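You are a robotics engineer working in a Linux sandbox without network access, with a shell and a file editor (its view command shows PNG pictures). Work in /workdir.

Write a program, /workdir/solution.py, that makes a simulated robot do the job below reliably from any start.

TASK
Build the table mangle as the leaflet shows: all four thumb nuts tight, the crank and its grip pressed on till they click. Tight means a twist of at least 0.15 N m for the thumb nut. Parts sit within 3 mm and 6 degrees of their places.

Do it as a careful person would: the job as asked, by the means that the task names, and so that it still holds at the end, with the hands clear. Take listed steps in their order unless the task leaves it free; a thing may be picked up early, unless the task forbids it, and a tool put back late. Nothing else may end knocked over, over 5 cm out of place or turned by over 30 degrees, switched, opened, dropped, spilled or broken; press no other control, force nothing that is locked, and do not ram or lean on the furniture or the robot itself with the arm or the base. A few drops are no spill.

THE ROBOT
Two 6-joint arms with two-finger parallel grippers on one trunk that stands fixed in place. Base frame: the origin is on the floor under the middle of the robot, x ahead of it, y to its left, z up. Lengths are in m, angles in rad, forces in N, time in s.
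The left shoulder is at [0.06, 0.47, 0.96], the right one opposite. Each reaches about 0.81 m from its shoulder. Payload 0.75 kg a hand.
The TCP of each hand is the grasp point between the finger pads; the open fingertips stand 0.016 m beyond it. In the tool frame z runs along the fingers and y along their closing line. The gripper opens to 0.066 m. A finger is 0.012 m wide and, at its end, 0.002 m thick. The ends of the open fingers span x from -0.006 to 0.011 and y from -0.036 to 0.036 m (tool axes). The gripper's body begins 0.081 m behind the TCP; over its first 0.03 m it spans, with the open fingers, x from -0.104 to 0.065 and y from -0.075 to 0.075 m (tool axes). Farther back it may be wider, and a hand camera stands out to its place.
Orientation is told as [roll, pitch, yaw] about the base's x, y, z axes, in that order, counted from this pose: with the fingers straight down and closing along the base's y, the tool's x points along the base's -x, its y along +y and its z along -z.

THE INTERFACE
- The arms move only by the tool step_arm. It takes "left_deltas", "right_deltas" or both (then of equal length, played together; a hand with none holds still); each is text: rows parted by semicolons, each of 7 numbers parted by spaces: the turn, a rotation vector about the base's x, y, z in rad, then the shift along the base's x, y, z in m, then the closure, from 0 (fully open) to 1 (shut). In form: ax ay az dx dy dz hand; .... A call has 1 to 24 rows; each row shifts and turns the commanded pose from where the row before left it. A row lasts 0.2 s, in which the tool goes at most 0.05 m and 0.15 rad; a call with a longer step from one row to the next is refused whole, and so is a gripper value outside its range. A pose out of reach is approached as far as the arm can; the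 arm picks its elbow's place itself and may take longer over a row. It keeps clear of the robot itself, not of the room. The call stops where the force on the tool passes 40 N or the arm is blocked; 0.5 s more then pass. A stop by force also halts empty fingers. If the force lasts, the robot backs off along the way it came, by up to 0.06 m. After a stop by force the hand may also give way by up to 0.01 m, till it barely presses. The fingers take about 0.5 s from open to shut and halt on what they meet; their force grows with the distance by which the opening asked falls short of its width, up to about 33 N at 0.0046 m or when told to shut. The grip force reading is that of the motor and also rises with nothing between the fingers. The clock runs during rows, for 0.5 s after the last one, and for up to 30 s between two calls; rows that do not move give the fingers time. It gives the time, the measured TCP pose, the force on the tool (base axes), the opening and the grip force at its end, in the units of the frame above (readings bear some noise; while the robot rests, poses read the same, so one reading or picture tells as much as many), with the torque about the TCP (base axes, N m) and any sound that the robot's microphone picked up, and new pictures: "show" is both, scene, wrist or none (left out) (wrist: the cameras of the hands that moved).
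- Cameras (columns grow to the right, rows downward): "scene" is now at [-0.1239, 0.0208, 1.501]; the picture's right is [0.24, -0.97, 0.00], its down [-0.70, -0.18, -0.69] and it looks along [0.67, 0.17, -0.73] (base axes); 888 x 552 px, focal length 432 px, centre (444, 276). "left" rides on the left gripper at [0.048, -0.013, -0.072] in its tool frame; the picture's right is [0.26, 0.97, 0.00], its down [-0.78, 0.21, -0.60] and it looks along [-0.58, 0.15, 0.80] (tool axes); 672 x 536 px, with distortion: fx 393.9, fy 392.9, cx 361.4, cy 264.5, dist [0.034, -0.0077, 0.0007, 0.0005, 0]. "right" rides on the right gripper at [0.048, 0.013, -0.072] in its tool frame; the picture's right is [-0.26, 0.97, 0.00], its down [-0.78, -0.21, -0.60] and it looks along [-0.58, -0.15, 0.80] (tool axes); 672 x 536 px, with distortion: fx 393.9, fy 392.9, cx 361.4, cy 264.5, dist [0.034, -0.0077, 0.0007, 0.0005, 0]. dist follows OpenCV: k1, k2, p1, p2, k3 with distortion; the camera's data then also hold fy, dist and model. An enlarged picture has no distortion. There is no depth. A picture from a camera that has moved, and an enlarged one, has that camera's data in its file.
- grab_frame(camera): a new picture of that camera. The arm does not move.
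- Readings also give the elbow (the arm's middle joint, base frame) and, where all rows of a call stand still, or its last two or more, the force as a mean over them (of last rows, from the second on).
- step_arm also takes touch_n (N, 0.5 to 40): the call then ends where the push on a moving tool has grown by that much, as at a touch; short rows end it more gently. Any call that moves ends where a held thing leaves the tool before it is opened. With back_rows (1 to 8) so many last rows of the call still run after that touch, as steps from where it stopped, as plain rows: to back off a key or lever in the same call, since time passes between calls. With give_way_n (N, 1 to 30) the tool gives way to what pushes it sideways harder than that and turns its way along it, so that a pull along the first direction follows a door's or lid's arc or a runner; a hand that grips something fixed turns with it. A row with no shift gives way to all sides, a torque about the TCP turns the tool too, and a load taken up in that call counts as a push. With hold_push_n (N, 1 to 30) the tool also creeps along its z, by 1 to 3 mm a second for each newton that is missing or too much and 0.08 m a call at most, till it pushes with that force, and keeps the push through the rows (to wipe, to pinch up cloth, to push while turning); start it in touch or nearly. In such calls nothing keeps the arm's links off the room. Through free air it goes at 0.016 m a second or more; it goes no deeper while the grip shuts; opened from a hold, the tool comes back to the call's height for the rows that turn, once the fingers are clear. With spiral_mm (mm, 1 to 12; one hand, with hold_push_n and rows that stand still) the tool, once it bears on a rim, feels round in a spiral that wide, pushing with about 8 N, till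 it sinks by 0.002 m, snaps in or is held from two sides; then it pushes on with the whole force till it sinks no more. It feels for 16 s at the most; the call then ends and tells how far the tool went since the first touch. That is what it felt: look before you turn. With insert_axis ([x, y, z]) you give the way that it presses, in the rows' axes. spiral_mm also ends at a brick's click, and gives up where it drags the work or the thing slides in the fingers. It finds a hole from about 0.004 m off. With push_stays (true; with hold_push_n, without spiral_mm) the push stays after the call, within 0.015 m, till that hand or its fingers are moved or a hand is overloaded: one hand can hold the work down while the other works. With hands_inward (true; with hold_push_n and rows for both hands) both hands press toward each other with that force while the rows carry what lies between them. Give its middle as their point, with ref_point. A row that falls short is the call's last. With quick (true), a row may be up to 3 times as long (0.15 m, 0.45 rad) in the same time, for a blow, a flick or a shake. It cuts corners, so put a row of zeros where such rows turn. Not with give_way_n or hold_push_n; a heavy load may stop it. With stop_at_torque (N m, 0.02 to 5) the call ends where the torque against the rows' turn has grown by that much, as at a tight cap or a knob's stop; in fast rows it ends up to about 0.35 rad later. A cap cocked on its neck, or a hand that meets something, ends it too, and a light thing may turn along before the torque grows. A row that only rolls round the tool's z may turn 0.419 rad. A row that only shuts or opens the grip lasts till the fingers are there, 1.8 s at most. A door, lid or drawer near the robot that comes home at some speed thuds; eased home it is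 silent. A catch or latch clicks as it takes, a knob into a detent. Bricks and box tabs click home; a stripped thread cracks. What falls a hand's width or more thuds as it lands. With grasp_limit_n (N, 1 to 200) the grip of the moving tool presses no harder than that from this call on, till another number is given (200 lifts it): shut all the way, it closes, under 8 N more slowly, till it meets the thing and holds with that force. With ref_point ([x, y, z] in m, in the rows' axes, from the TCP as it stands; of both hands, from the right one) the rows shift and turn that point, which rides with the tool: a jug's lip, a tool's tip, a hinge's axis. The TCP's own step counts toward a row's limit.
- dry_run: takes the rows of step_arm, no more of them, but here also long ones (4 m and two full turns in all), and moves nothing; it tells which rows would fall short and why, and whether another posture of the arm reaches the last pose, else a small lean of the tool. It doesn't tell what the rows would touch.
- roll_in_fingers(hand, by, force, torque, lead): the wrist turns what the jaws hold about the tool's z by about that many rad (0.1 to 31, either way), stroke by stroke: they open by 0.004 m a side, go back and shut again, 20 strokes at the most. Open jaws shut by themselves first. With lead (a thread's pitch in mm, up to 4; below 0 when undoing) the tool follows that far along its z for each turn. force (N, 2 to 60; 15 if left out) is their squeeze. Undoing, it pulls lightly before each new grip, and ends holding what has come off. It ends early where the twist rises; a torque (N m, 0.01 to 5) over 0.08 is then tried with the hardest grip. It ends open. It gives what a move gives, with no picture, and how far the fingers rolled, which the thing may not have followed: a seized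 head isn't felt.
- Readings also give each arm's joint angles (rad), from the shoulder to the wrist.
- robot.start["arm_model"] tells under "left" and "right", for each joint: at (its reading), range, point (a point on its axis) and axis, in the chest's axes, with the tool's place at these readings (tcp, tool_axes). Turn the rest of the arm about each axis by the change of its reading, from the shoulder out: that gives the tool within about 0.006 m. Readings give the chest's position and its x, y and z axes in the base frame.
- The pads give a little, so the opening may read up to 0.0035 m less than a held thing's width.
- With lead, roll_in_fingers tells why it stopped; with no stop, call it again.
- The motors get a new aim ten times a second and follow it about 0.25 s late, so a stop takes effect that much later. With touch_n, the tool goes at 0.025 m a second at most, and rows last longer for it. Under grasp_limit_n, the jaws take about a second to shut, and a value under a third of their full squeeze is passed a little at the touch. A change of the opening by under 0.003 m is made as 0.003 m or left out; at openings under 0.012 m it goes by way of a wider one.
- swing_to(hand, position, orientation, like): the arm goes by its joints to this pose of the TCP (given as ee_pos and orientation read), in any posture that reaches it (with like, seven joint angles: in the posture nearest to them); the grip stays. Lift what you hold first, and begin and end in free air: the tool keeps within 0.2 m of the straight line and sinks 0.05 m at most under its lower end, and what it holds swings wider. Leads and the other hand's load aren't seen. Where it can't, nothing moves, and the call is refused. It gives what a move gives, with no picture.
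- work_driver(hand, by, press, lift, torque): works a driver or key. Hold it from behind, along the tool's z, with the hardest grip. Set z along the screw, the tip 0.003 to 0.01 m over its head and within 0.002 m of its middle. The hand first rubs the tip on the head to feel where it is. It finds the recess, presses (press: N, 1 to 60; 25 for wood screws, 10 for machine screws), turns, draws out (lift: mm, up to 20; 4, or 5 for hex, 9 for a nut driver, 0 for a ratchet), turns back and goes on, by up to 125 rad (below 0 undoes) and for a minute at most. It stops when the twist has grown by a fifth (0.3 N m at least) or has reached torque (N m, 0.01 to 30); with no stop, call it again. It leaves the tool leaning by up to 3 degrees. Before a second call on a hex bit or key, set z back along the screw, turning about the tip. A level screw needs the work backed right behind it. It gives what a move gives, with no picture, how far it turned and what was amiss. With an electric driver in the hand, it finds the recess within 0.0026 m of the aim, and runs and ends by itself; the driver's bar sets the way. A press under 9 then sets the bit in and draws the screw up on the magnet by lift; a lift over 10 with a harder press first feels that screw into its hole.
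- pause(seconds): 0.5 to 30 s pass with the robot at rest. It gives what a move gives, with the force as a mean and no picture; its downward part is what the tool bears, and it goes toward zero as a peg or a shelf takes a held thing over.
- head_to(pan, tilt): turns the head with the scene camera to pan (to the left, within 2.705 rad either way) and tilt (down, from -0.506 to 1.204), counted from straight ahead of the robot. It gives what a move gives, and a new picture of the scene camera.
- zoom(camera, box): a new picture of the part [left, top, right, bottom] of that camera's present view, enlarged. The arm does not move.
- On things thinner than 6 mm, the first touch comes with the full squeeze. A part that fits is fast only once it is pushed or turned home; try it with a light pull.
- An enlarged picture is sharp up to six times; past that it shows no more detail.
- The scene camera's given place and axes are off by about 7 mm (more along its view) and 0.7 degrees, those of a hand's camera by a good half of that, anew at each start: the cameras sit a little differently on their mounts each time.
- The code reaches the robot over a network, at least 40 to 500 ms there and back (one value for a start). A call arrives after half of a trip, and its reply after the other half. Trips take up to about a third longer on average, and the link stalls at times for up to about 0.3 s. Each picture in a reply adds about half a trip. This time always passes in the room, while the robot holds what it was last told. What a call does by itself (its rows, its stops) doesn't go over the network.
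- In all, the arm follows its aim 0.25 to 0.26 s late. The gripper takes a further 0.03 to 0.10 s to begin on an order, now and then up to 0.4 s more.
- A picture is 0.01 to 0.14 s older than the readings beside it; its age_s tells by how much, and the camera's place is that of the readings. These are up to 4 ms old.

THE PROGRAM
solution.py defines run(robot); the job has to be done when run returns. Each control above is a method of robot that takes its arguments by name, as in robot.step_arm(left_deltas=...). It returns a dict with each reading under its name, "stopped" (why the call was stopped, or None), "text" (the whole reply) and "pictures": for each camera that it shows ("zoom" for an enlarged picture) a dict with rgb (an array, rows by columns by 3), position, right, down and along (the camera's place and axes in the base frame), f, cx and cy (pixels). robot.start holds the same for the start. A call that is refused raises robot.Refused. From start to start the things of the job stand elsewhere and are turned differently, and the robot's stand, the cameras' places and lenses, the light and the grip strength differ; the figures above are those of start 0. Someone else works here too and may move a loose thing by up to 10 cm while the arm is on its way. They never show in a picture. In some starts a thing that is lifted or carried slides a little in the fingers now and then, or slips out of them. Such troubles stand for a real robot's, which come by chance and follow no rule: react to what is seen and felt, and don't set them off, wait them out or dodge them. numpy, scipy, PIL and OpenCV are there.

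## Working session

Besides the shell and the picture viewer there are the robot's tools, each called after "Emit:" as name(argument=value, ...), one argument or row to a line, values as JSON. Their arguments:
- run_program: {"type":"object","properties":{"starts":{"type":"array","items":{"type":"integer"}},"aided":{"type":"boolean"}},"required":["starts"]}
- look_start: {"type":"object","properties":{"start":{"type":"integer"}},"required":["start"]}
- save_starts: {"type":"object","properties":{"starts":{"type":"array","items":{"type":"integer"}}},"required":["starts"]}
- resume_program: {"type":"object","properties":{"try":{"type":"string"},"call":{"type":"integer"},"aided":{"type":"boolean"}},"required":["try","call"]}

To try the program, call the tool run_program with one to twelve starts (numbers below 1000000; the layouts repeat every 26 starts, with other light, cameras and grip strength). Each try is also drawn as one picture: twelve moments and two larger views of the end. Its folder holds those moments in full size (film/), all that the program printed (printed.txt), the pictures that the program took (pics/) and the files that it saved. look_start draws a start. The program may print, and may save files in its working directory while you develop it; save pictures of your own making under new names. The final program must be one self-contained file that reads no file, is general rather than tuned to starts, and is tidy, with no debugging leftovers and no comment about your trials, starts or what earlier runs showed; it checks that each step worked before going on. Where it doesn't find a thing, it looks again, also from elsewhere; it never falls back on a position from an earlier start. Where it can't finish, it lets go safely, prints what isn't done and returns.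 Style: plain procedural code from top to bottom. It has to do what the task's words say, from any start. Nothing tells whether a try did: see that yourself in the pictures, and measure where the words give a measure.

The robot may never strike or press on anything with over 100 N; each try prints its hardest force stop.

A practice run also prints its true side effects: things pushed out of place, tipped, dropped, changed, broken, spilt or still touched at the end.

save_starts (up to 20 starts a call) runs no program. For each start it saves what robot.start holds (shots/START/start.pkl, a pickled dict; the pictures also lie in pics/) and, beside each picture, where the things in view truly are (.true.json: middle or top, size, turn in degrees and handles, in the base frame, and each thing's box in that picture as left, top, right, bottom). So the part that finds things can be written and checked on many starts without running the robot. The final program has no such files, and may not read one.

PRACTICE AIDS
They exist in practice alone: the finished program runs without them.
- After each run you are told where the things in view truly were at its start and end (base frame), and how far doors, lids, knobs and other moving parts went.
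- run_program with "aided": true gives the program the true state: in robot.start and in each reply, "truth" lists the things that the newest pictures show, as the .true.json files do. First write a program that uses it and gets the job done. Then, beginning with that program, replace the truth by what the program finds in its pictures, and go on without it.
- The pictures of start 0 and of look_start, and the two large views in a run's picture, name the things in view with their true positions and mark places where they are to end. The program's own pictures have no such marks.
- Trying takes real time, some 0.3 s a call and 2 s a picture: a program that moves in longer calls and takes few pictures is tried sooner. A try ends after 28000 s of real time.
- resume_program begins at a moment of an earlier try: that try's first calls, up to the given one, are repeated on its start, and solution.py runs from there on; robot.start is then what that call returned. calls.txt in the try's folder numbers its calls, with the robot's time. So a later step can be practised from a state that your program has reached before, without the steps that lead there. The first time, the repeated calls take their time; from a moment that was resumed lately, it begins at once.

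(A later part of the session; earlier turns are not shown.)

```bash
cd /workdir; cat src/84_crank.py; cat lg.py st.py ov.py
```

```text
# ---------------------------------------------------------------- the crank's swing

def play_of(thing):
    """The covariance of a mounted thing's step. The crank may also swing round its hub."""
    if thing["name"] != "crank":
        return 25 * BASE_DRIFT if thing["name"] == "base" else spread((0.5, 0.5, 0.2), 0.4)
    axis = thing["pose"][:3, 1]
    swing = np.r_[np.cross(axis, middle_of(thing) - thing["pose"][:3, 3]), axis] * 3 * DEG
    return spread((0.5, 1.2, 0.5), 0.5) + np.outer(swing, swing)


def crank_seat(cell):
    """The crank's pose on the drive roller, its arm hanging straight down."""
    roller_pose = cell["mounted"]["drive roller", 0]["pose"]
    return pose(carry(roller_pose, -115 * MM * Y), turn_between(Y, roller_pose[:3, 1]))


def swing_of(crank):
    return np.arctan2(crank["pose"][0, 2], crank["pose"][2, 2])


def swung(crank, angle):
    """The crank, turned on round its hub by an angle."""
    crank = dict(crank, pose=crank["pose"] @ pose(R=turn(angle * Y)))
    return dict(crank, cov=play_of(crank))


def side_stances():
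    """Orientations of the tool whose fingers close across the rollers' axis, and how far each tilts along that axis."""
    return [(turn(lean * Y) @ turn(tilt * X) @ turn(side * np.pi / 2 * Z) @ FINGERS_DOWN, tilt, side)
            for lean, tilt, side in product(np.arange(-70, 61, 5) * DEG, np.arange(0, 85, 7) * DEG, BOTH)]


def find_swing(cell, crank):
    """Finds from the side and from the head how the mounted crank stands: where it and the mangle behind it explain most edges."""
    hand, hanging = cell["hands"]["right"], dict(crank, pose=crank_seat(cell))
    turns = [(R, 4 * angle_between(R @ hand["mount"][:3, 2], Y - 0.25 * Z) ** 2) for R, _, _ in side_stances()]
    side_view = scout(cell, hand, carry(hanging["pose"], -22 * MM * Y), 0.2, turns)
    views = [dict(mangle_view(cell, (-180, -20)), screens=screens_of(cell)[3:])] + [side_view] * bool(side_view)
    built = [thing for thing in without(cell["things"], crank) if thing.get("mounted") or thing["name"] == "base"]
    others = without(cell["things"], crank, *built) + screens_of(cell)[:3]
    fits = sorted((match(views, [swung(hanging, angle)], built + others, None, (6, 4), gap=4.0) for angle in np.arange(-180, 180, 4) * DEG), key=evidence)
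    fit = max(fits[-24:], key=lambda fit: evidence(match(views, fit["things"] + fixed(built), others, None, (4,), gap=4.0)) - 0.3 * fit["strain"])
    crank.update(pose=fit["things"][0]["pose"], cov=fit["covs"][1] + 0.1 * play_of(fit["things"][0]), score=fit["score"])


def crank_stance(cell, crank, handle, width):
    """A hand, the crank's poses along its arc toward the bottom, and the tool's poses that carry its handle there."""
    obstacles, swing = without(cell["things"], crank) + screens_of(cell)[:3], swing_of(crank)
    for part_way, room in ((1, 2.5 * MM), (0.5, 2.5 * MM), (1, MM), (0.5, MM), (0.25, MM)):
        stages, options = [swung(crank, -share * swing) for share in np.linspace(0, part_way, 3 + int(part_way * abs(swing) / 0.1))], []
        for hand, (R, tilt, side) in product(cell["hands"].values(), side_stances()):
            poses = np.array([pose(carry(stage["pose"], handle) + R @ (4 * MM * Z - TIP), R) for stage in stages])
            options.append((posture_cost(hand, np.r_[poses, backed(poses[[0, -1]], HOVER)], 0).max() + abs(tilt - 0.5) - 0.3 * side, hand, poses))
        for cost, hand, poses in sorted(options, key=lambda option: option[0]):
            if cost < NEVER and all(room_at(hand, T, width + 8 * MM, obstacles + [stage]) > room for T, stage in zip(poses, stages)):
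                return hand, stages, poses
    return None, None, None


def hang_crank(cell, tolerance):
    """Turns the crank by its pin, or by its grip, till its arm points straight down. False if it doesn't get there."""
    crank = cell["mounted"]["crank", 0]
    handle, width = ((PIN - 26 * Y) * MM, 22 * MM) if ("grip", 0) in cell["mounted"] else ((PIN - 17 * Y) * MM, 8 * MM)
    for _ in range(5):
        hand, stages, poses = crank_stance(cell, crank, handle, width) if abs(swing_of(crank)) > tolerance else (None, None, None)
        if hand is None:
            break
        crank["cov"] = play_of(crank)
        if reach_for(cell, hand, crank, inverse(crank["pose"]) @ poses[0], width):
            opening, start = hand["width"], carry(crank["pose"], handle)
            angles = np.linspace(0, swing_of(stages[-1]) - swing_of(crank), len(stages))[1:]
            set_fingers(cell, hand, width - 3 * MM)
            arc = [pose(carry(swung(crank, angle)["pose"], handle) - start) @ tool(hand) for angle in angles]
            trace(cell, hand, arc, contact=True)
            settle(cell, hand, arc[-1], 0.8 * MM, TIP, 0.005, Y)
            let_go(cell, hand, opening)
            crank.update(swung(crank, angles[-1]))
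            withdraw(cell, hand)
        find_swing(cell, crank)
    return abs(swing_of(crank)) <= tolerance


# ---------------------------------------------------------------- pressing the crank and its grip home

# In mm: the middle of each one's outer face, and how wide the fingers stand to press on it, clear of the crank's bore.
FACES = {"crank": (np.array([0, -22, 0]), 13), "grip": (np.array([0, -40, 0]), 4)}


def on_face(part, R, gap):
    """The tool's pose, turned by R, that has its fingertips so far off a part's outer face."""
    leading = TIP + 5 * MM * X * np.clip(4 * R[1, 0], -1, 1)
    return pose(carry(part["pose"], FACES[part["name"]][0] * MM - gap * Y) - R @ leading, R)


def pressing_stance(cell, part):
    """The hand that presses on a part's outer face, and its orientation: as nearly along the axis as its reach allows."""
    obstacles, width, options = without(cell["things"], part) + screens_of(cell)[:3], FACES[part["name"]][1] * MM, []
    for hand, (R, tilt, _) in product(cell["hands"].values(), side_stances()):
        poses = np.array([on_face(part, R, gap * MM) for gap in (-12, 5, 30)])
        options.append((posture_cost(hand, poses, 0).max() - 4 * np.sin(tilt), hand, R, poses))
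    for cost, hand, R, poses in sorted(options, key=lambda option: option[0]):
        if cost < NEVER / 2 and room_at(hand, poses[1], width, [part]) > 3.5 * MM and all(room_at(hand, T, width, obstacles) > 3 * MM for T in poses[1:]):
            return hand, R
    return None, None


def hold_down(cell, hand):
    """Sets a hand's fingertips on the top bar and presses, so that the mangle can't slide."""
    bar, obstacles = cell["mounted"]["top bar", 0], obstacles_for(cell, hand)
    point = middle_of(bar) + np.array([0, -35 * hand["sign"], 13]) * MM
    poses = [pose(point - R @ TIP, R) for R, tilt, _ in side_stances() if tilt == 0]
    for T in sorted(poses, key=lambda T: posture_cost(hand, pose(HOVER * Z) @ T, 0)):
        if posture_cost(hand, np.array([T, pose(HOVER * Z) @ T]), 0).max() < NEVER and room_at(hand, pose(10 * MM * Z) @ T, 0, obstacles) > 3 * MM:
            set_fingers(cell, hand, 0.0)
            if travel(cell, hand, reachable(hand, pose(HOVER * Z) @ T)) and look(cell, hand):
                glide(cell, hand, pose(8 * MM * Z) @ T)
                settle(cell, hand, pose(6 * MM * Z) @ T, 1.5 * MM)
                glide(cell, hand, T, 3 * MM, contact=True)
                push(cell, hand, -18 * Z, point)
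            return


def press(cell, hand, way, point, forces):
    """Presses a point of the tool against the way out of a seat, harder and harder, till the part clicks or gives way too far."""
    start = carry(tool(hand), point)
    for force in forces:
        back = start - carry(tool(hand), point)
        aside = back - way * (back @ way)
        steadying = aside * min(1.2 / MM, 0.3 * force / (norm(aside) + 1e-9))
        if "snap" in cell["sounds"] or back @ way > 22 * MM or not push(cell, hand, steadying - force * way, start - back):
            break
    relax(cell, hand)


def press_home(cell, part, attempts):
    """Presses a part that sits on its pin home with the fingertips. If it resists, the other hand holds the mangle down."""
    for attempt in range(attempts):
        hand, R = pressing_stance(cell, part) if "snap" not in cell["sounds"] else (None, None)
        if hand is None:
            break
        helper, way = other_hand(cell, hand), -part["pose"][:3, 1]
        park(cell, helper)
        set_fingers(cell, hand, FACES[part["name"]][1] * MM)
        travel(cell, hand, reachable(hand, on_face(part, R, 30 * MM)))
        if attempt:
            mangle_view(cell, (-180, -20))
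            part["cov"] = play_of(part) + spread((6 * (part["name"] == "grip"), 1, 1), 0.5)
            hold_down(cell, helper)
        for gap in (30, 12, 4, 4):
            glide(cell, hand, on_face(part, R, gap * MM), 6 * MM)
            look(cell, hand, [part])
        settle(cell, hand, on_face(part, R, 3 * MM), 0.8 * MM, TIP, 0.01, way)
        glide(cell, hand, on_face(part, R, -2 * MM), 2.5 * MM, contact=True)
        press(cell, hand, way, TIP, (range(6, 40, 4), (8, 16, 24, 40), (10, 18, 50))[attempt])
        glide(cell, hand, pose(way * 30 * MM) @ tool(hand), 6 * MM)
        if attempt:
            relax(cell, helper)
            glide(cell, helper, pose(HOVER * Z) @ tool(helper))
    return "snap" in cell["sounds"]
import sys,glob,re
d=glob.glob(f'/workdir/runs/{sys.argv[1]}*')[0]; a,b=int(sys.argv[2]),int(sys.argv[3]); pat=sys.argv[4] if len(sys.argv)>4 else ''
for l in open(d+'/log.txt'):
    try: n=int(l[:5])
    except: 
        if a<=n<=b: print(l.rstrip())
        continue
    if a<=n<=b and re.search(pat,l):
        l=l[:5]+l[10:].strip(); l=re.sub(r'\[\s+','[',l); l=re.sub(r'\s+\]',']',l); l=re.sub(r'\s+',' ',l); l=re.sub(r'(?<![\d])-?0\.(?!\d)','0',l); l=re.sub(r'\| \w[\w ]* 0.00/0 \[.*?\] \[.*?\]','',l)
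        l=re.sub(r'\[(-?0(\.[012])? ?){3}\]','~',l); l=re.sub(r' F \[.*?\]','',l) if len(sys.argv)<6 else l; l=re.sub(r' \d+\.\ds','',l)
        print(l[:200])
import sys,glob,re
for d in sorted(glob.glob(f'/workdir/runs/{sys.argv[1]}*')):
    L=open(d+'/log.txt').read().split('\n'); out=[]; cur=None
    for l in L:
        m=re.search(r'^\s*(\d+).*=== STEP (\d+)',l)
        if m: cur=[f's{m[2]}@{m[1]}']; out.append(cur); continue
        if cur is None: cur=['pre']; out.append(cur)
        for k,t in (('pick = False','pickF'),('slide_in = False','slideF'),('fit_part = False','fitF'),('PUT_DOWN','relay'),('SURVEY','survey'),('STOPPED','STOP'),('LOST','LOST'),('s None','noplan'),('Traceback','CRASH'),('seated False','unseated'),('screw_on = False','screwF'),('press_home = False','pressF'),('STUDY','study'),('SEARCH_BENCH','search'),('SET_ASIDE','aside'),('HOLD_DOWN','hold'),('HANG_CRANK','hang'),('SLIP','slip'),('DROP','drop')):
            if k in l and not (t=='survey' and cur[0]=='pre'): cur.append(t)
    def fmt(c):
        r=[]
        for t in c[1:]:
            if r and r[-1][0]==t: r[-1][1]+=1
            else: r.append([t,1])
        return c[0]+('['+' '.join(t+(str(n) if n>1 else '') for t,n in r)+']' if r else '')
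    print(d.split('/')[-1],' '.join(map(fmt,out)),'|',L[-2][:50])
from dev import *
d=glob.glob(f'runs/{sys.argv[1]}*')[0]; ims=[]; lab=[]; S=float(os.environ.get('S',1))
F=sorted(glob.glob(d+'/ov/*.jpg')); N=np.array([int(f[-8:-4]) for f in F])
for a in sys.argv[2:]:
    k=np.abs(N-int(a)).argmin(); im=Image.open(F[k]); im=im.point(lambda v:255*(v/255)**.8); ims.append(im.resize((int(im.width*S),int(im.height*S)),Image.LANCZOS)); lab.append(N[k])
sheet(ims,cols=min(len(ims),2 if S>.8 else 3 if S>.55 else 4),labels=lab)
```

```bash
cd /workdir; python lg.py 035_start263 1100 1330 "" F | cut -c1-190 | head -230
```

```text
1100 move l 3 by [-0.1 -0.1 33.] miss [-1.1 -1.3 0] F [-8.4, 2.2, -5.4]
1100 screw_on = True
1100 fit_part = True
1100 === STEP 16 ('crank', 0) real 3288 cpu 332
1100 plan crank [74.9 -380. 10.] [122.5 -1.2 127.3] right cost 14.6 n2 w22 z@pick [0 1. -10.] z@stop [-2. 0 -10.] [-146.8 -283.2 11.]
1100 PICK
1100 REACH_FOR
1101 move l 20 by [-246. 326.9 76.7] miss [1.4 0.9 -0.4] F [-0.4, -1.8, -5.1]
1102 fingers 66.0 -> 66.1 0.1
1104 move r 23 by [232.8 370.8 -248.6] miss [-1.6 -1.7 0.7] F [-14.7, -9.9, -3.2]
1104 CONFIRM
1105 look r [0.8 0.7 -0.4] [-0.2 -0.7 -0.2] | crank 0.48/148 [0.3 -0.2 0] [0 0 0.4]
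1105 confirm = True
1106 fingers 36.0 -> 36.0 0.0
1107 move r 5 by [2. 4.8 -29.4] miss [1.6 1.8 -3.] F [-2.8, -1.7, -1.8]
1108 look r [0.1 -0.2 0.5] ~ | crank 0.53/182 ~ ~
1113 settle [-1.8 -1.2 0.6 0.1 0.1 0] -> 1.1 in 5
1114 move r 3 by [1. 3.1 -16.4] miss [0.1 -0.9 -1.3] F [13.2, 9.1, -1.4]
1115 look r [0.5 0.1 0.6] ~ | crank 0.58/235 ~ ~
1117 settle [-0.5 0.7 0.7 -0.1 -0.1 -0.1] -> 0.5 in 2
1117 reach_for = True
1118 fingers 0.0 -> 21.2 28.8
1119 move r 8 by [0 0 45.] miss [-0.9 -0.7 -3.5] F [-14.2, -9.8, -4.0]
1120 look r [-0.7 0.5 -0.7] ~ | held 0.57/186 [-0.3 -0.1 0.4] [-0.1 -0.4 -0.3]
1120 pick = True
1120 plan crank [73.4 -380.1 50.6] [122.9 -0.6 126.7] right cost 13.3 n2 w22 z@pick [0 1. -10.] z@stop [-2. 0 -10.] [-146.8 -283.2 11.]
1120 PUT_DOWN
1121 move r 20 by [-218.4 96.6 5.4] miss [1.5 1.5 2.3] F [8.8, 11.6, -1.1]
1122 look r [-0.4 -1.5 -0.2] [0.6 0.5 -0.2] | held 0.66/198 ~ ~
1123 move r 5 by [-1. 0.2 -39.] miss [-1.2 -0.8 0.6] F [-9.4, -14.2, -0.6]
1124 look r [-0.2 0.1 0.5] ~ | held 0.58/201 ~ ~
1125 settle [1.5 0.7 -1.3 0 -0.1 0] -> 1.5 in 1
1126 move r 3 by [-0.9 -0.9 -7.] miss [-0.3 0.4 1.3] F [-5.1, -9.0, -1.0] C
1128 fingers 36.0 -> 36.2 0.1
1129 move r 3 by [2.4 0.4 11.8] miss [-0.1 1.7 -1.3] F [9.8, 15.7, -2.3]
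1130 move r 3 by [6.5 0.9 32.3] miss [-1. -2. 1.3] F [0.6, 3.1, -0.5]
1130 plan crank [-146.8 -281.9 11.] [-44.5 -77.1 -48.] right cost 7.3 n1 w22 z@pick [4. 0 -9.] z@stop [8. 3. -5.] goal
1130 PICK
1130 REACH_FOR
1131 fingers 66.0 -> 66.1 0.0
1132 move r 8 by [-32.9 -3.1 -1.3] miss [1.6 2.4 0] F [4.4, 9.3, -2.2]
1132 CONFIRM
1133 look r [-0.1 -2.3 -1.3] [-0.4 0.4 -0.1] | crank 0.62/196 [-0.2 0.8 0] [0 -0.1 0.5]
1133 confirm = True
1134 fingers 36.0 -> 36.0 0.1
1135 move r 5 by [9.3 2.1 -25.2] miss [-1.7 -0.1 0.9] F [-2.4, -6.3, -1.7]
1136 look r [0.1 -0.1 0.3] ~ | crank 0.59/236 ~ ~
1138 settle [1.2 0 -0.1 0 -0.1 -0.1] -> 0.7 in 2
1139 move r 3 by [6.5 0.2 -16.6] miss [-1.1 -1.8 0] F [-2.7, -8.3, -2.0]
1140 look r ~ ~ | crank 0.60/273 ~ ~
1145 settle [1.2 1.5 0 0 -0.1 0] -> 0.9 in 5
1145 reach_for = True
1146 fingers 0.0 -> 20.7 28.5
1147 move r 8 by [0 0 45.] miss [-1.5 -2.4 -5.2] F [-1.8, -2.9, -3.7]
1148 look r [0 0.2 -0.3] ~ | held 0.61/264 [0 0.1 -0.4] [1.2 -0.1 -0.1]
1148 pick = True
1148 plan crank [-148.3 -283.7 50.3] [-44.7 -77.3 -47.5] right cost 6.1 n1 w22 z@pick [4. 0 -9.] z@stop [8. 3. -5.] goal
1148 FIT_PART
1148 INSERT
1149 move r 16 by [142.9 121.7 19.8] miss [-1.6 -0.4 -2.8] F [-6.5, -12.2, -0.6]
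1151 look r [2.1 -2. -0.3] [0.1 0.6 0.4] | held 0.54/255 [0 0 3.6] [-1.9 -1.5 0.8] | drive rol 0.63/274 [0.3 0.3 0.2] ~
1151 OFFER
1152 move r 3 by [-2.5 14.4 3.8] miss [3.3 -0.6 1.6] F [-3.4, -11.4, -1.6]
1154 look r [0.2 -0.5 -0.9] ~ | held 0.60/277 ~ ~ | drive rol 0.62/214 ~ ~
1154 LINE_UP
1154 line_up = True
1155 move r 2 by [-3. 10.1 -0.9] miss [-0.6 -0.2 0.3] F [-6.9, -18.6, 0.1]
1157 look r ~ ~ | held 0.57/279 ~ ~ | drive rol 0.67/181 ~ ~
1157 LINE_UP
1162 settle [1.1 0.1 -0.8 0 0.1 0] -> 0.6 in 5
1164 look r [0.4 0 0] ~ | held 0.59/276 ~ ~ | drive rol 0.66/174 ~ ~
1164 line_up = True
1164 offer = True
1164 SLIDE_IN
1165 STOPPED step_arm stopped in row 6 (right hand): the force on the tool passed its limit at 40 N (the readings are from after the stop); the commanded pose is now the measured one
1166 move r 6 by [0.1 13.5 -0.1] miss [2.6 -9. -8.] F [6.5, 16.2, -2.9] C
1169 look r ~ ~ | held 0.59/268 [0.1 0.1 0.7] [-0.1 -1.4 0.2] | drive rol 0.50/189 ~ ~
1170 move r 21 by [-2.6 2.6 8.3] miss [1.6 -1.7 1.2] F [-0.5, -2.3, -7.8] C
1170 rub [1.5 -16.4 1.2]
1171 STOPPED step_arm stopped in row 4 (right hand): the force on the tool passed its limit at 40 N (the readings are from after the stop); the commanded pose is now the measured one
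1172 move r 4 by [-1.5 9.5 -1.2] miss [1.5 -8.4 0] F [5.6, 17.2, -3.2] C
1175 look r ~ ~ | held 0.58/269 ~ ~ | drive rol 0.55/125 ~ ~
1176 STOPPED step_arm stopped in row 3 (right hand): the force on the tool passed its limit at 40 N (the readings are from after the stop); the commanded pose is now the measured one
1177 move r 2 by [0 -3. 0] miss [0.3 2.1 1.8] F [-5.3, -17.2, 1.9] C
1179 look r [0.1 0 -0.7] ~ | held 0.58/261 ~ ~ | drive rol 0.50/118 ~ ~
1179 LINE_UP
1184 settle [-1.3 -0.5 -0.8 -0.5 -1.8 0.1] -> 6.6 in 5
1186 look r [0.1 -0.3 -0.2] ~ | held 0.59/281 ~ ~ | drive rol 0.59/95 ~ ~
1191 settle [-1.7 -0.1 -6.3 -0.4 -0.2 0.2] -> 1.3 in 5
1193 look r [-0.2 -0.3 0.2] ~ | held 0.60/282 [0.1 0 -0.3] ~ | drive rol 0.54/139 ~ ~
1198 settle [1.1 0 -1.3 -0.1 -0.6 -0.5] -> 1.4 in 5
1200 look r ~ ~ | held 0.60/283 ~ [-0.1 -0.3 0] | drive rol 0.56/138 ~ ~
1200 line_up = True
1201 STOPPED step_arm stopped in row 5 (right hand): the force on the tool passed its limit at 40 N (the readings are from after the stop); the commanded pose is now the measured one
1202 move r 6 by [-0.3 12.9 -1.4] miss [2.6 -11.4 -0.9] F [6.1, 16.4, -2.7] C
1205 look r ~ ~ | held 0.61/279 [-0.1 0 0.3] [-0.2 -0.7 -0.1] | drive rol 0.60/137 ~ ~
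1206 STOPPED step_arm stopped in row 8 (right hand): the force on the tool passed its limit at 40 N (the readings are from after the stop); the commanded pose is now the measured one
1207 move r 21 by [-2.7 2.6 0.6] miss [1.7 -2.9 5.4] F [-0.6, -3.3, 1.2] C
1207 rub [1.4 -18.1 5.1]
1208 STOPPED step_arm stopped in row 3 (right hand): the force on the tool passed its limit at 40 N (the readings are from after the stop); the commanded pose is now the measured one
1209 move r 4 by [-1.1 8.6 -3.6] miss [1.4 -8.6 2.7] F [4.8, 13.9, -1.1] C
1212 look r [0.2 0.4 0.2] ~ | held 0.59/279 ~ ~ | drive rol 0.61/85 ~ ~
1212 slide_to 8.0 False [2.1 -18. 4.5]
1212 slide_in = False
1213 STOPPED step_arm stopped in row 3 (right hand): the force on the tool passed its limit at 40 N (the readings are from after the stop); the commanded pose is now the measured one
1214 move r 3 by [-0.1 -12. 0] miss [1.4 10.5 9.4] F [-11.7, -30.7, 6.7]
1216 look r ~ ~ | held 0.60/276 ~ ~ | drive rol 0.63/70 [0 0.3 0] ~
1216 OFFER
1217 move r 3 by [-3.3 -10.1 -14.4] miss [0 2.7 6.6] F [2.0, 3.9, -4.6]
1219 look r [0 -0.4 -0.1] ~ | held 0.62/286 ~ ~ | drive rol 0.67/144 ~ ~
1219 LINE_UP
1220 settle [0.3 -0.7 -6.5 -0.7 -0.2 0.1] -> 2.0 in 1
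1222 look r [0.4 -0.3 -0.2] ~ | held 0.60/286 ~ ~ | drive rol 0.65/223 ~ ~
1222 line_up = True
1223 move r 2 by [1.4 9.1 0.6] miss [0.6 -0.6 3.5] F [-7.7, -20.0, 1.2]
1225 look r ~ ~ | held 0.59/288 ~ ~ | drive rol 0.69/125 ~ ~
1225 LINE_UP
1230 settle [-0.4 0.1 -3.7 -0.2 0 0.1] -> 0.5 in 5
1232 look r [0.2 -0.3 0.1] ~ | held 0.60/289 ~ ~ | drive rol 0.69/158 ~ ~
1232 line_up = True
1232 offer = True
1232 SLIDE_IN
1233 STOPPED step_arm stopped in row 6 (right hand): the force on the tool passed its limit at 40 N (the readings are from after the stop); the commanded pose is now the measured one
1234 move r 5 by [0.2 11.9 -0.3] miss [2.5 -8.4 -7.9] F [9.6, 24.2, -3.4] C
1237 look r ~ ~ | held 0.59/286 [0.1 0 0.6] [0 -1. 0.1] | drive rol 0.67/191 ~ ~
1238 STOPPED step_arm stopped in row 9 (right hand): the force on the tool passed its limit at 40 N (the readings are from after the stop); the commanded pose is now the measured one
1239 move r 21 by [-2.4 2.6 7.6] miss [2.1 -2.5 4.3] F [4.9, 15.2, -1.8] C
1239 rub [1.8 -18.6 3.9]
1240 STOPPED step_arm stopped in row 3 (right hand): the force on the tool passed its limit at 40 N (the readings are from after the stop); the commanded pose is now the measured one
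1241 move r 2 by [-0.8 4.4 -1.7] miss [0.9 -4.2 1.9] F [6.7, 18.2, -3.1] C
1244 look r [-0.1 0.1 -0.5] ~ | held 0.61/280 ~ [0 -0.3 0] | drive rol 0.70/78 ~ ~
1245 STOPPED step_arm stopped in row 3 (right hand): the force on the tool passed its limit at 40 N (the readings are from after the stop); the commanded pose is now the measured one
1246 STOPPED step_arm stopped in row 1 (right hand): the force on the tool passed its limit at 40 N (the readings are from after the stop); the commanded pose is now the measured one
1246 move r 2 by [0 -3. 0] miss [-0.5 1.5 2.1] F [-10.1, -25.5, 2.7] C
1248 look r [0.1 0.1 -0.3] ~ | held 0.61/263 ~ ~ | drive rol 0.65/71 ~ ~
1248 LINE_UP
1253 settle [-0.9 -0.3 -5.9 -1. -2.1 1.6] -> 1.6 in 5
1255 look r [0.2 -0.2 0.4] ~ | held 0.59/286 ~ ~ | drive rol 0.66/140 ~ ~
1260 settle [-0.3 0.1 0.8 0.8 -0.5 0.3] -> 0.5 in 5
1262 look r ~ ~ | held 0.61/287 ~ ~ | drive rol 0.68/142 ~ ~
1262 line_up = True
1263 move r 2 by [0 4.5 0.1] miss [0.8 -2.8 -3.8] F [-10.3, -26.9, 1.1] C
1266 look r ~ ~ | held 0.60/285 ~ ~ | drive rol 0.66/141 ~ ~
1267 move r 21 by [-0.8 2.2 2.4] miss [1.8 -2.7 -6.2] F [-0.5, -4.3, -1.7] C
1267 rub [2.5 -18.9 -6.2]
1270 look r [0.2 -0.3 -0.4] ~ | held 0.60/282 [-0.1 0 0.9] [-0.1 -1.9 0] | drive rol 0.66/192 ~ ~
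1270 slide_to 8.0 False [2.4 -19.6 -7.7]
1270 slide_in = False
1271 move r 3 by [0 -10.4 0] miss [-0.8 -1.3 -6.1] F [-5.9, -16.1, -0.3]
1273 look r ~ ~ | held 0.60/279 ~ ~ | drive rol 0.63/250 ~ ~
1273 insert = False
1273 fit_part = False
1273 plan crank [2.1 -143.9 62.7] [1.2 -134. 0.2] right cost 17.5 n3 w22 z@pick [9. 2. -5.] z@stop [0 3. -10.] [-186.6 -323.8 11.]
1273 PUT_DOWN
1275 move r 19 by [-175.3 -180.5 -0.1] miss [-1.4 -2.1 4.1] F [-4.9, -7.9, -3.7]
1276 look r [0.8 1.4 1.1] [0.3 0 -0.2] | held 0.65/244 ~ ~
1277 move r 6 by [1.8 -0.6 -42.9] miss [1.8 2.1 0.7] F [-0.6, 0.1, -2.4]
1278 look r [-0.7 -0.1 0.3] ~ | held 0.55/244 ~ ~
1279 settle [-1. -2. -1.2 -0.1 0.1 0] -> 0.3 in 1
1280 move r 3 by [-0.1 -0.3 -6.9] miss [1. 2.2 1.] F [-3.3, -3.8, -2.2] C
1282 fingers 32.0 -> 32.2 0.0
1283 move r 3 by [0.6 -3.6 11.4] miss [0.2 1. -0.5] F [-4.4, -5.5, -2.6]
1284 move r 3 by [1.5 -9.9 31.4] miss [2.1 -1.1 1.4] F [-0.3, -1.5, -2.8]
1284 plan crank [-185.4 -321.3 11.] [44.5 -77.1 48.] right cost 11.3 n2 w8 z@pick [-5. 2. -9.] z@stop [-4. 8. -5.] [-134.7 -303.3 0]
1284 PICK
1284 REACH_FOR
1285 fingers 66.0 -> 66.1 0.2
1287 move r 31 by [76.7 31.4 -12.4] miss [-1. 1.2 1.5] F [-13.4, -12.7, -0.1]
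1287 CONFIRM
1288 look r [0.8 1.5 2.2] ~ | crank 0.56/193 [0.1 -0.6 0] [0 0.1 -1.2]
1288 confirm = True
1289 fingers 14.5 -> 14.4 0.1
1290 move r 6 by [-14. 1. -29.5] miss [-0.9 -0.6 -2.] F [-7.4, -6.9, -2.3]
1291 look r [-0.4 -0.4 -0.1] ~ | crank 0.57/219 ~ ~
1292 settle [0.6 1.4 0.8 0.1 0 -0.1] -> 0.8 in 1
1293 move r 3 by [-7. 2.9 -13.8] miss [-0.8 0.5 0.4] F [-5.1, -3.8, -2.1]
1294 look r ~ ~ | crank 0.56/239 ~ ~
1294 reach_for = True
1295 fingers 0.0 -> 6.8 29.2
1296 move r 8 by [0 0 45.] miss [2.2 0.2 -1.7] F [11.2, 11.9, -2.2]
1297 look r ~ ~ | held 0.59/189 [0.3 -0.1 0] [-0.5 -0.1 0.4]
1297 pick = True
1297 plan crank [-183.8 -321.2 54.2] [43.7 -78. 46.6] right cost 8.5 n2 w8 z@pick [-5. 2. -9.] z@stop [-4. 8. -5.] [-134.7 -303.3 0]
1297 PUT_DOWN
1299 move r 31 by [-50.5 -37.3 25.] miss [1.3 -0.2 0.1] F [0.6, -0.3, -1.6]
1300 look r [2.2 -0.4 2.2] [-0.6 -0.6 -0.8] | held 0.52/192 [-1.5 0 4.1] [-0.6 -1.1 -1.1]
1301 move r 5 by [-1.7 -2. -36.9] miss [-1.9 -1. -0.8] F [-2.5, -0.5, -1.7]
1302 look r [0.2 -0.7 -0.1] ~ | held 0.57/191 ~ [-0.4 -0.1 -0.4]
1303 settle [1.7 2.1 -0.5 0.1 0 -0.5] -> 0.9 in 1
1304 move r 3 by [-0.8 0.3 -7.8] miss [0.8 0.6 1.3] F [0.5, 1.3, -2.4] C
1306 fingers 22.0 -> 21.8 0.6
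1307 move r 3 by [4.8 -9.1 6.2] miss [0.1 1.2 -0.5] F [4.6, 2.9, -3.7]
1308 move r 3 by [13.3 -25. 17.] miss [-0.2 0.9 1.8] F [1.3, 1.8, 0.2]
1308 plan crank [-133.8 -302.5 0] [-80.9 46.7 -46.7] right cost 1.4 n1 w22 z@pick [-3. -2. -9.] z@stop [0 9. -3.] goal
1308 PICK
1308 REACH_FOR
1309 fingers 66.0 -> 66.1 0.0
1311 move r 30 by [39.5 79.8 -2.3] miss [0.7 -2.3 2.] F [-13.2, -17.5, -2.2]
1311 CONFIRM
1312 look r [-1.5 1.4 0.3] [0.3 0.3 0.1] | crank 0.23/97 ~ ~
1312 confirm = False
1312 reach_for = False
1312 pick = False
1312 plan crank [-135.2 -300.3 4.8] [-68.7 30.5 -40.3] right cost 2.0 n1 w22 z@pick [-1. -2. -10.] z@stop [1. 9. -5.] goal
1312 STUDY
1312 SCOUT
1313 move r 10 by [-115.4 11.4 57.3] miss [2. -0.3 -0.5] F [-1.0, -2.8, -3.0]
1314 look r [-0.7 -0.6 0.2] [-0.3 0.4 -0.1]
1314 scout = dict
1314 SCOUT
1315 move r 13 by [34.2 -65.1 22.5] miss [-2.9 0.5 -3.3] F [1.9, 5.4, 0.1]
1316 look r [-0.9 0.7 -1.] [-0.1 -0.3 0.2]
1316 scout = dict
1316 SCOUT
1317 move r 13 by [103.4 -15.2 -9.9] miss [0.8 -1.5 1.5] F [-10.9, -13.3, -5.2]
1318 look r [-0.6 0.3 -0.1] [0.3 0 0.2]
1318 scout = dict
1318 found crank [-134.6 -300.7 3.] [-69. 29.4 -39.5] r0.47 lean
1318 find missing []
1318 plan crank [-134.6 -300.7 3.] [-69. 29.4 -39.5] right cost 2.0 n1 w22 z@pick [-1. -2. -10.] z@stop [1. 9. -5.] goal
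1318 PICK
1318 REACH_FOR
1319 fingers 66.0 -> 66.1 0.1
1320 move r 13 by [-37.5 75.2 -64.9] miss [0.6 3.2 -0.6] F [10.1, 17.5, -1.3]
1320 CONFIRM
1321 look r [-0.2 0.4 -0.2] ~ | crank 0.65/118 [-0.9 0.4 0.9] [-0.1 -0.1 -0.9]
1321 confirm = True
1322 fingers 36.0 -> 36.0 0.0
1323 move r 5 by [-3.2 -9.8 -27.2] miss [-0.2 -0.7 0.6] F [3.6, 6.1, -2.2]
1324 look r [-0.4 -0.3 0] ~ | crank 0.62/125 ~ ~
```

View /workdir/runs/035_start263/film.png

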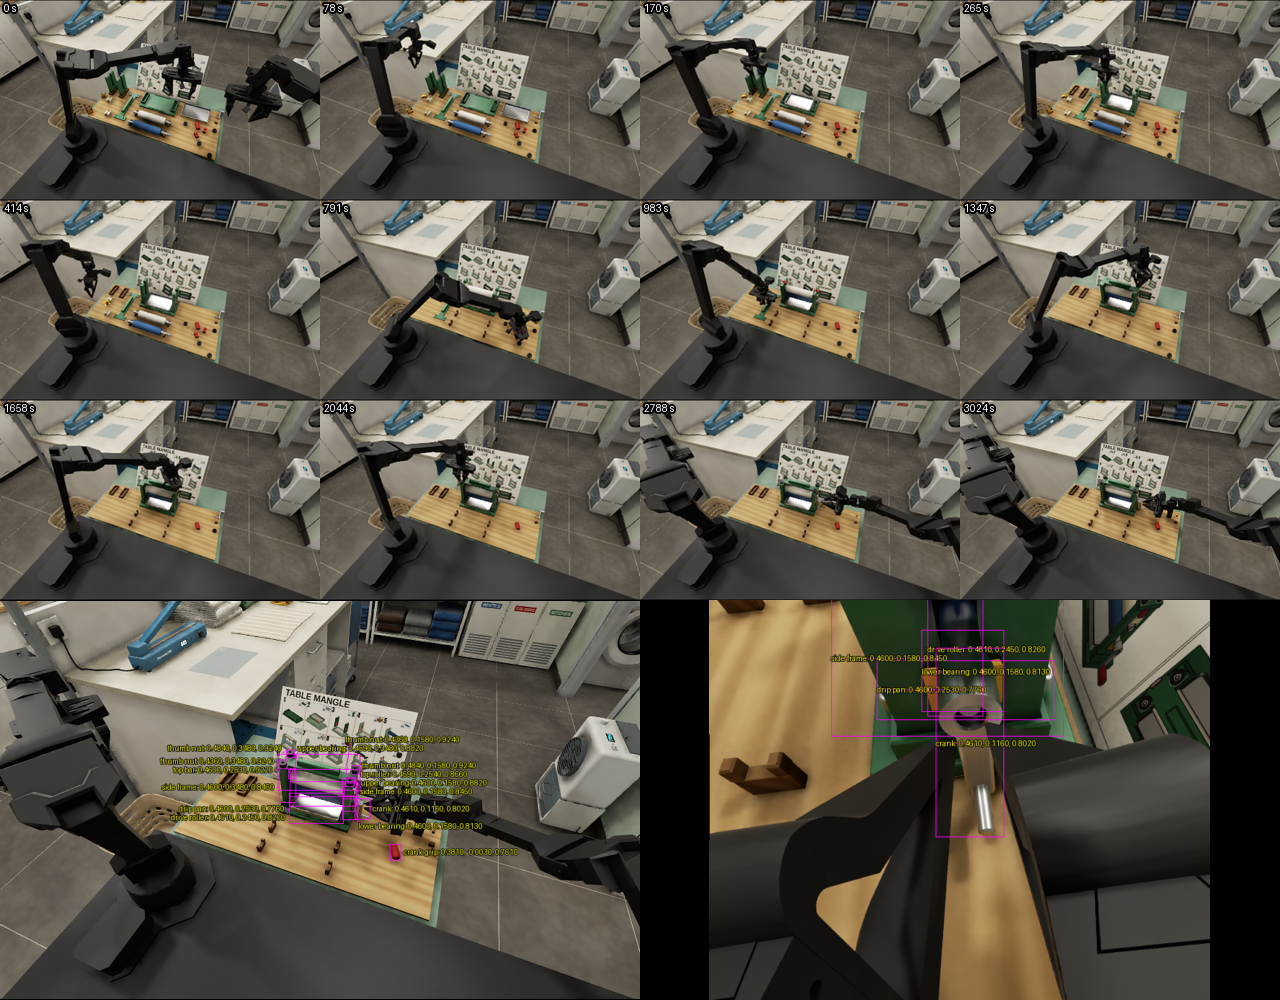

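```bash
cd /workdir; S=1 python ov.py 035_start263 1164 1169 1200 1232; sed -n 1,81p src/25_parts.py
```

```text
# ---------------------------------------------------------------- what is known of each kind of part

def spins(axis, count):
    return [turn(axis * 2 * np.pi * k / count) for k in range(count)]


def around(axis, centres, width, depth, cost=0.0):
    """Pinches across a cylinder, from all sides."""
    return [(centre, R @ X, width, depth, cost) for centre in centres for R in spins(axis, 24)[:12]]


# count; colour; the turns that leave it looking the same; the directions that point down when it
# lies stably; where its holder keeps it; and its pinches: middle (mm), closing line, width (mm), how
# far the fingertips pass that middle (mm), cost.
KINDS = {
    "drip pan": dict(
        count=1, colour="steel", same=spins(Z, 2), downs=[-Z], homes=[],
        pinches=[((s * 48.3, y, 11), X, 1.4, 2, abs(y) / 60) for s in BOTH for y in (-55, -28, 0, 28, 55)]
        + [((x, s * 77.3, 11), Y, 1.4, 2, 0.7 + abs(x) / 60) for s in BOTH for x in (-25, 0, 25)]),
    "frame": dict(
        count=2, colour="green", same=spins(Z, 2), downs=[-Z, Y], homes=[spot(5.2, y, 0) for y in (255, 330)],
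        pinches=[((s * 21, 0, z), Y, 16, 2, cost) for s in BOTH for z, cost in ((110, 0), (95, 0.2))]
        + [((s * 22.3, 0, 85), X, 27.4, 3, 5) for s in BOTH]),
    "lower bearing": dict(
        count=2, colour="brass", same=spins(Z, 2), downs=[-Z, Z, Y, X], homes=[],
        pinches=[((0, 0, 8.5), Y, 27.2, 1, 0), ((0, 0, 9.5), X, 16.1, 1, 1), ((0, 0, 5), Y, 27.2, 1, 0.5)]
        + [((s * 10, 0, 13), Y, 27.2, 1, 2) for s in BOTH] + [((0, s * 11, 12), X, 32, 1, 2.5) for s in BOTH]),
    "upper bearing": dict(
        count=2, colour="cream", same=spins(Z, 2), downs=[-Z, Y, X], homes=[],
        pinches=[((0, 0, 14), Y, 27.2, 1, 0), ((0, 0, 16), X, 16.1, 1, 1), ((0, 0, 18), Y, 27.2, 1, 0.7)]
        + [((s * 10, 0, 14), Y, 27.2, 1, 2) for s in BOTH] + [((0, s * 11, 14), X, 32, 1, 2.5) for s in BOTH]),
    "drive roller": dict(
        count=1, colour="blue", same=spins(Y, 24), axis=Y, downs=[-Z], homes=[spot(-191.2, 0, 24)],
        pinches=[pinch for y in (-28, -14, 0, 14, 28) for pinch in around(Y, [(0, y, 0)], 40, 5, abs(y) / 25)]),
    "top roller": dict(
        count=1, colour="cream", same=spins(Y, 24), axis=Y, downs=[-Z], homes=[spot(-121.2, 0, 24)],
        pinches=[pinch for y in (-28, -14, 0, 14, 28) for pinch in around(Y, [(0, y, 0)], 40, 5, abs(y) / 25)]),
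    "buffer": dict(
        count=2, colour="red", same=spins(Z, 2) + [turn(np.pi * X), turn(np.pi * Y)], downs=[-Z, X, Y], homes=[],
        pinches=[((0, 0, 8.8), Y, 27.8, 1, 0), ((0, 0, 8.8), X, 15.8, 1, 0.3), ((0, 0, 8.8), Z, 17.6, 1, 0.3)]),
    "top bar": dict(
        count=1, colour="green", same=spins(Z, 2), downs=[-Z], homes=[],
        pinches=[((0, y, 15), X, 16, 1, abs(y) / 25) for y in (-30, -15, 0, 15, 30)]),
    "thumb nut": dict(
        count=4, colour="black", same=spins(Z, 24), axis=Z, downs=[-Z, Z, X], homes=[],
        pinches=around(Z, [(0, 0, 9)], 21.6, 1.5)),
    "crank": dict(
        count=1, colour="steel", same=[np.eye(3)], downs=[unit([1, 0, -0.076]), unit([-1, 0, -0.076]), Y],
        homes=[spot(35.3, -347, 0, np.column_stack([-Y, -Z, X]))],
        pinches=around(Y, [(0, -11, 0)], 22, 2.5) + around(Y, [(0, -7, 0)], 22, 2.5, 0.4) + around(Y, [(0, -4.5, 0)], 22, 2.5, 1)
        + around(Y, [PIN - 9.3 * Y], 8, 1.5, 2.5) + [((0, -18, -22), X, 13.2, 2, 2), ((0, -18, -24), Y, 7.3, 3, 2)]),
    "grip": dict(
        count=1, colour="red", same=spins(Y, 24), axis=Y, downs=[-Z, Y], homes=[],
        pinches=around(Y, [(0, -22, 0)], 22, 2.5) + around(Y, [(0, -29, 0)], 22, 2.5, 0.4)),
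}


def thing_at(name, T, **more):
    return dict(name=name, shape=SHAPES[name], pose=T, **more)


def centred(name, R, middle):
    """The pose of a part that is turned by R and has its middle at the given point."""
    return pose(middle - R @ SHAPES[name]["middle"], R)


def lying_turns(name, count):
    """The orientations in which a part lies stably, count to a full turn about the vertical."""
    kind = KINDS[name]
    return [yaw @ turn_between(down, -Z) for down in kind["downs"]
            for yaw in spins(Z, count)[:1 if abs(kind.get("axis", 0 * Z) @ down) > 0.9 else count]]


def turn_apart(name, A, B):
    """The angle between two orientations of a part, its symmetry aside."""
    kind = KINDS[name]
    if "axis" in kind:
        return angle_between(A @ kind["axis"], B @ kind["axis"])
    return min(norm(turn_vector(A.T @ B @ same)) for same in kind["same"])
```

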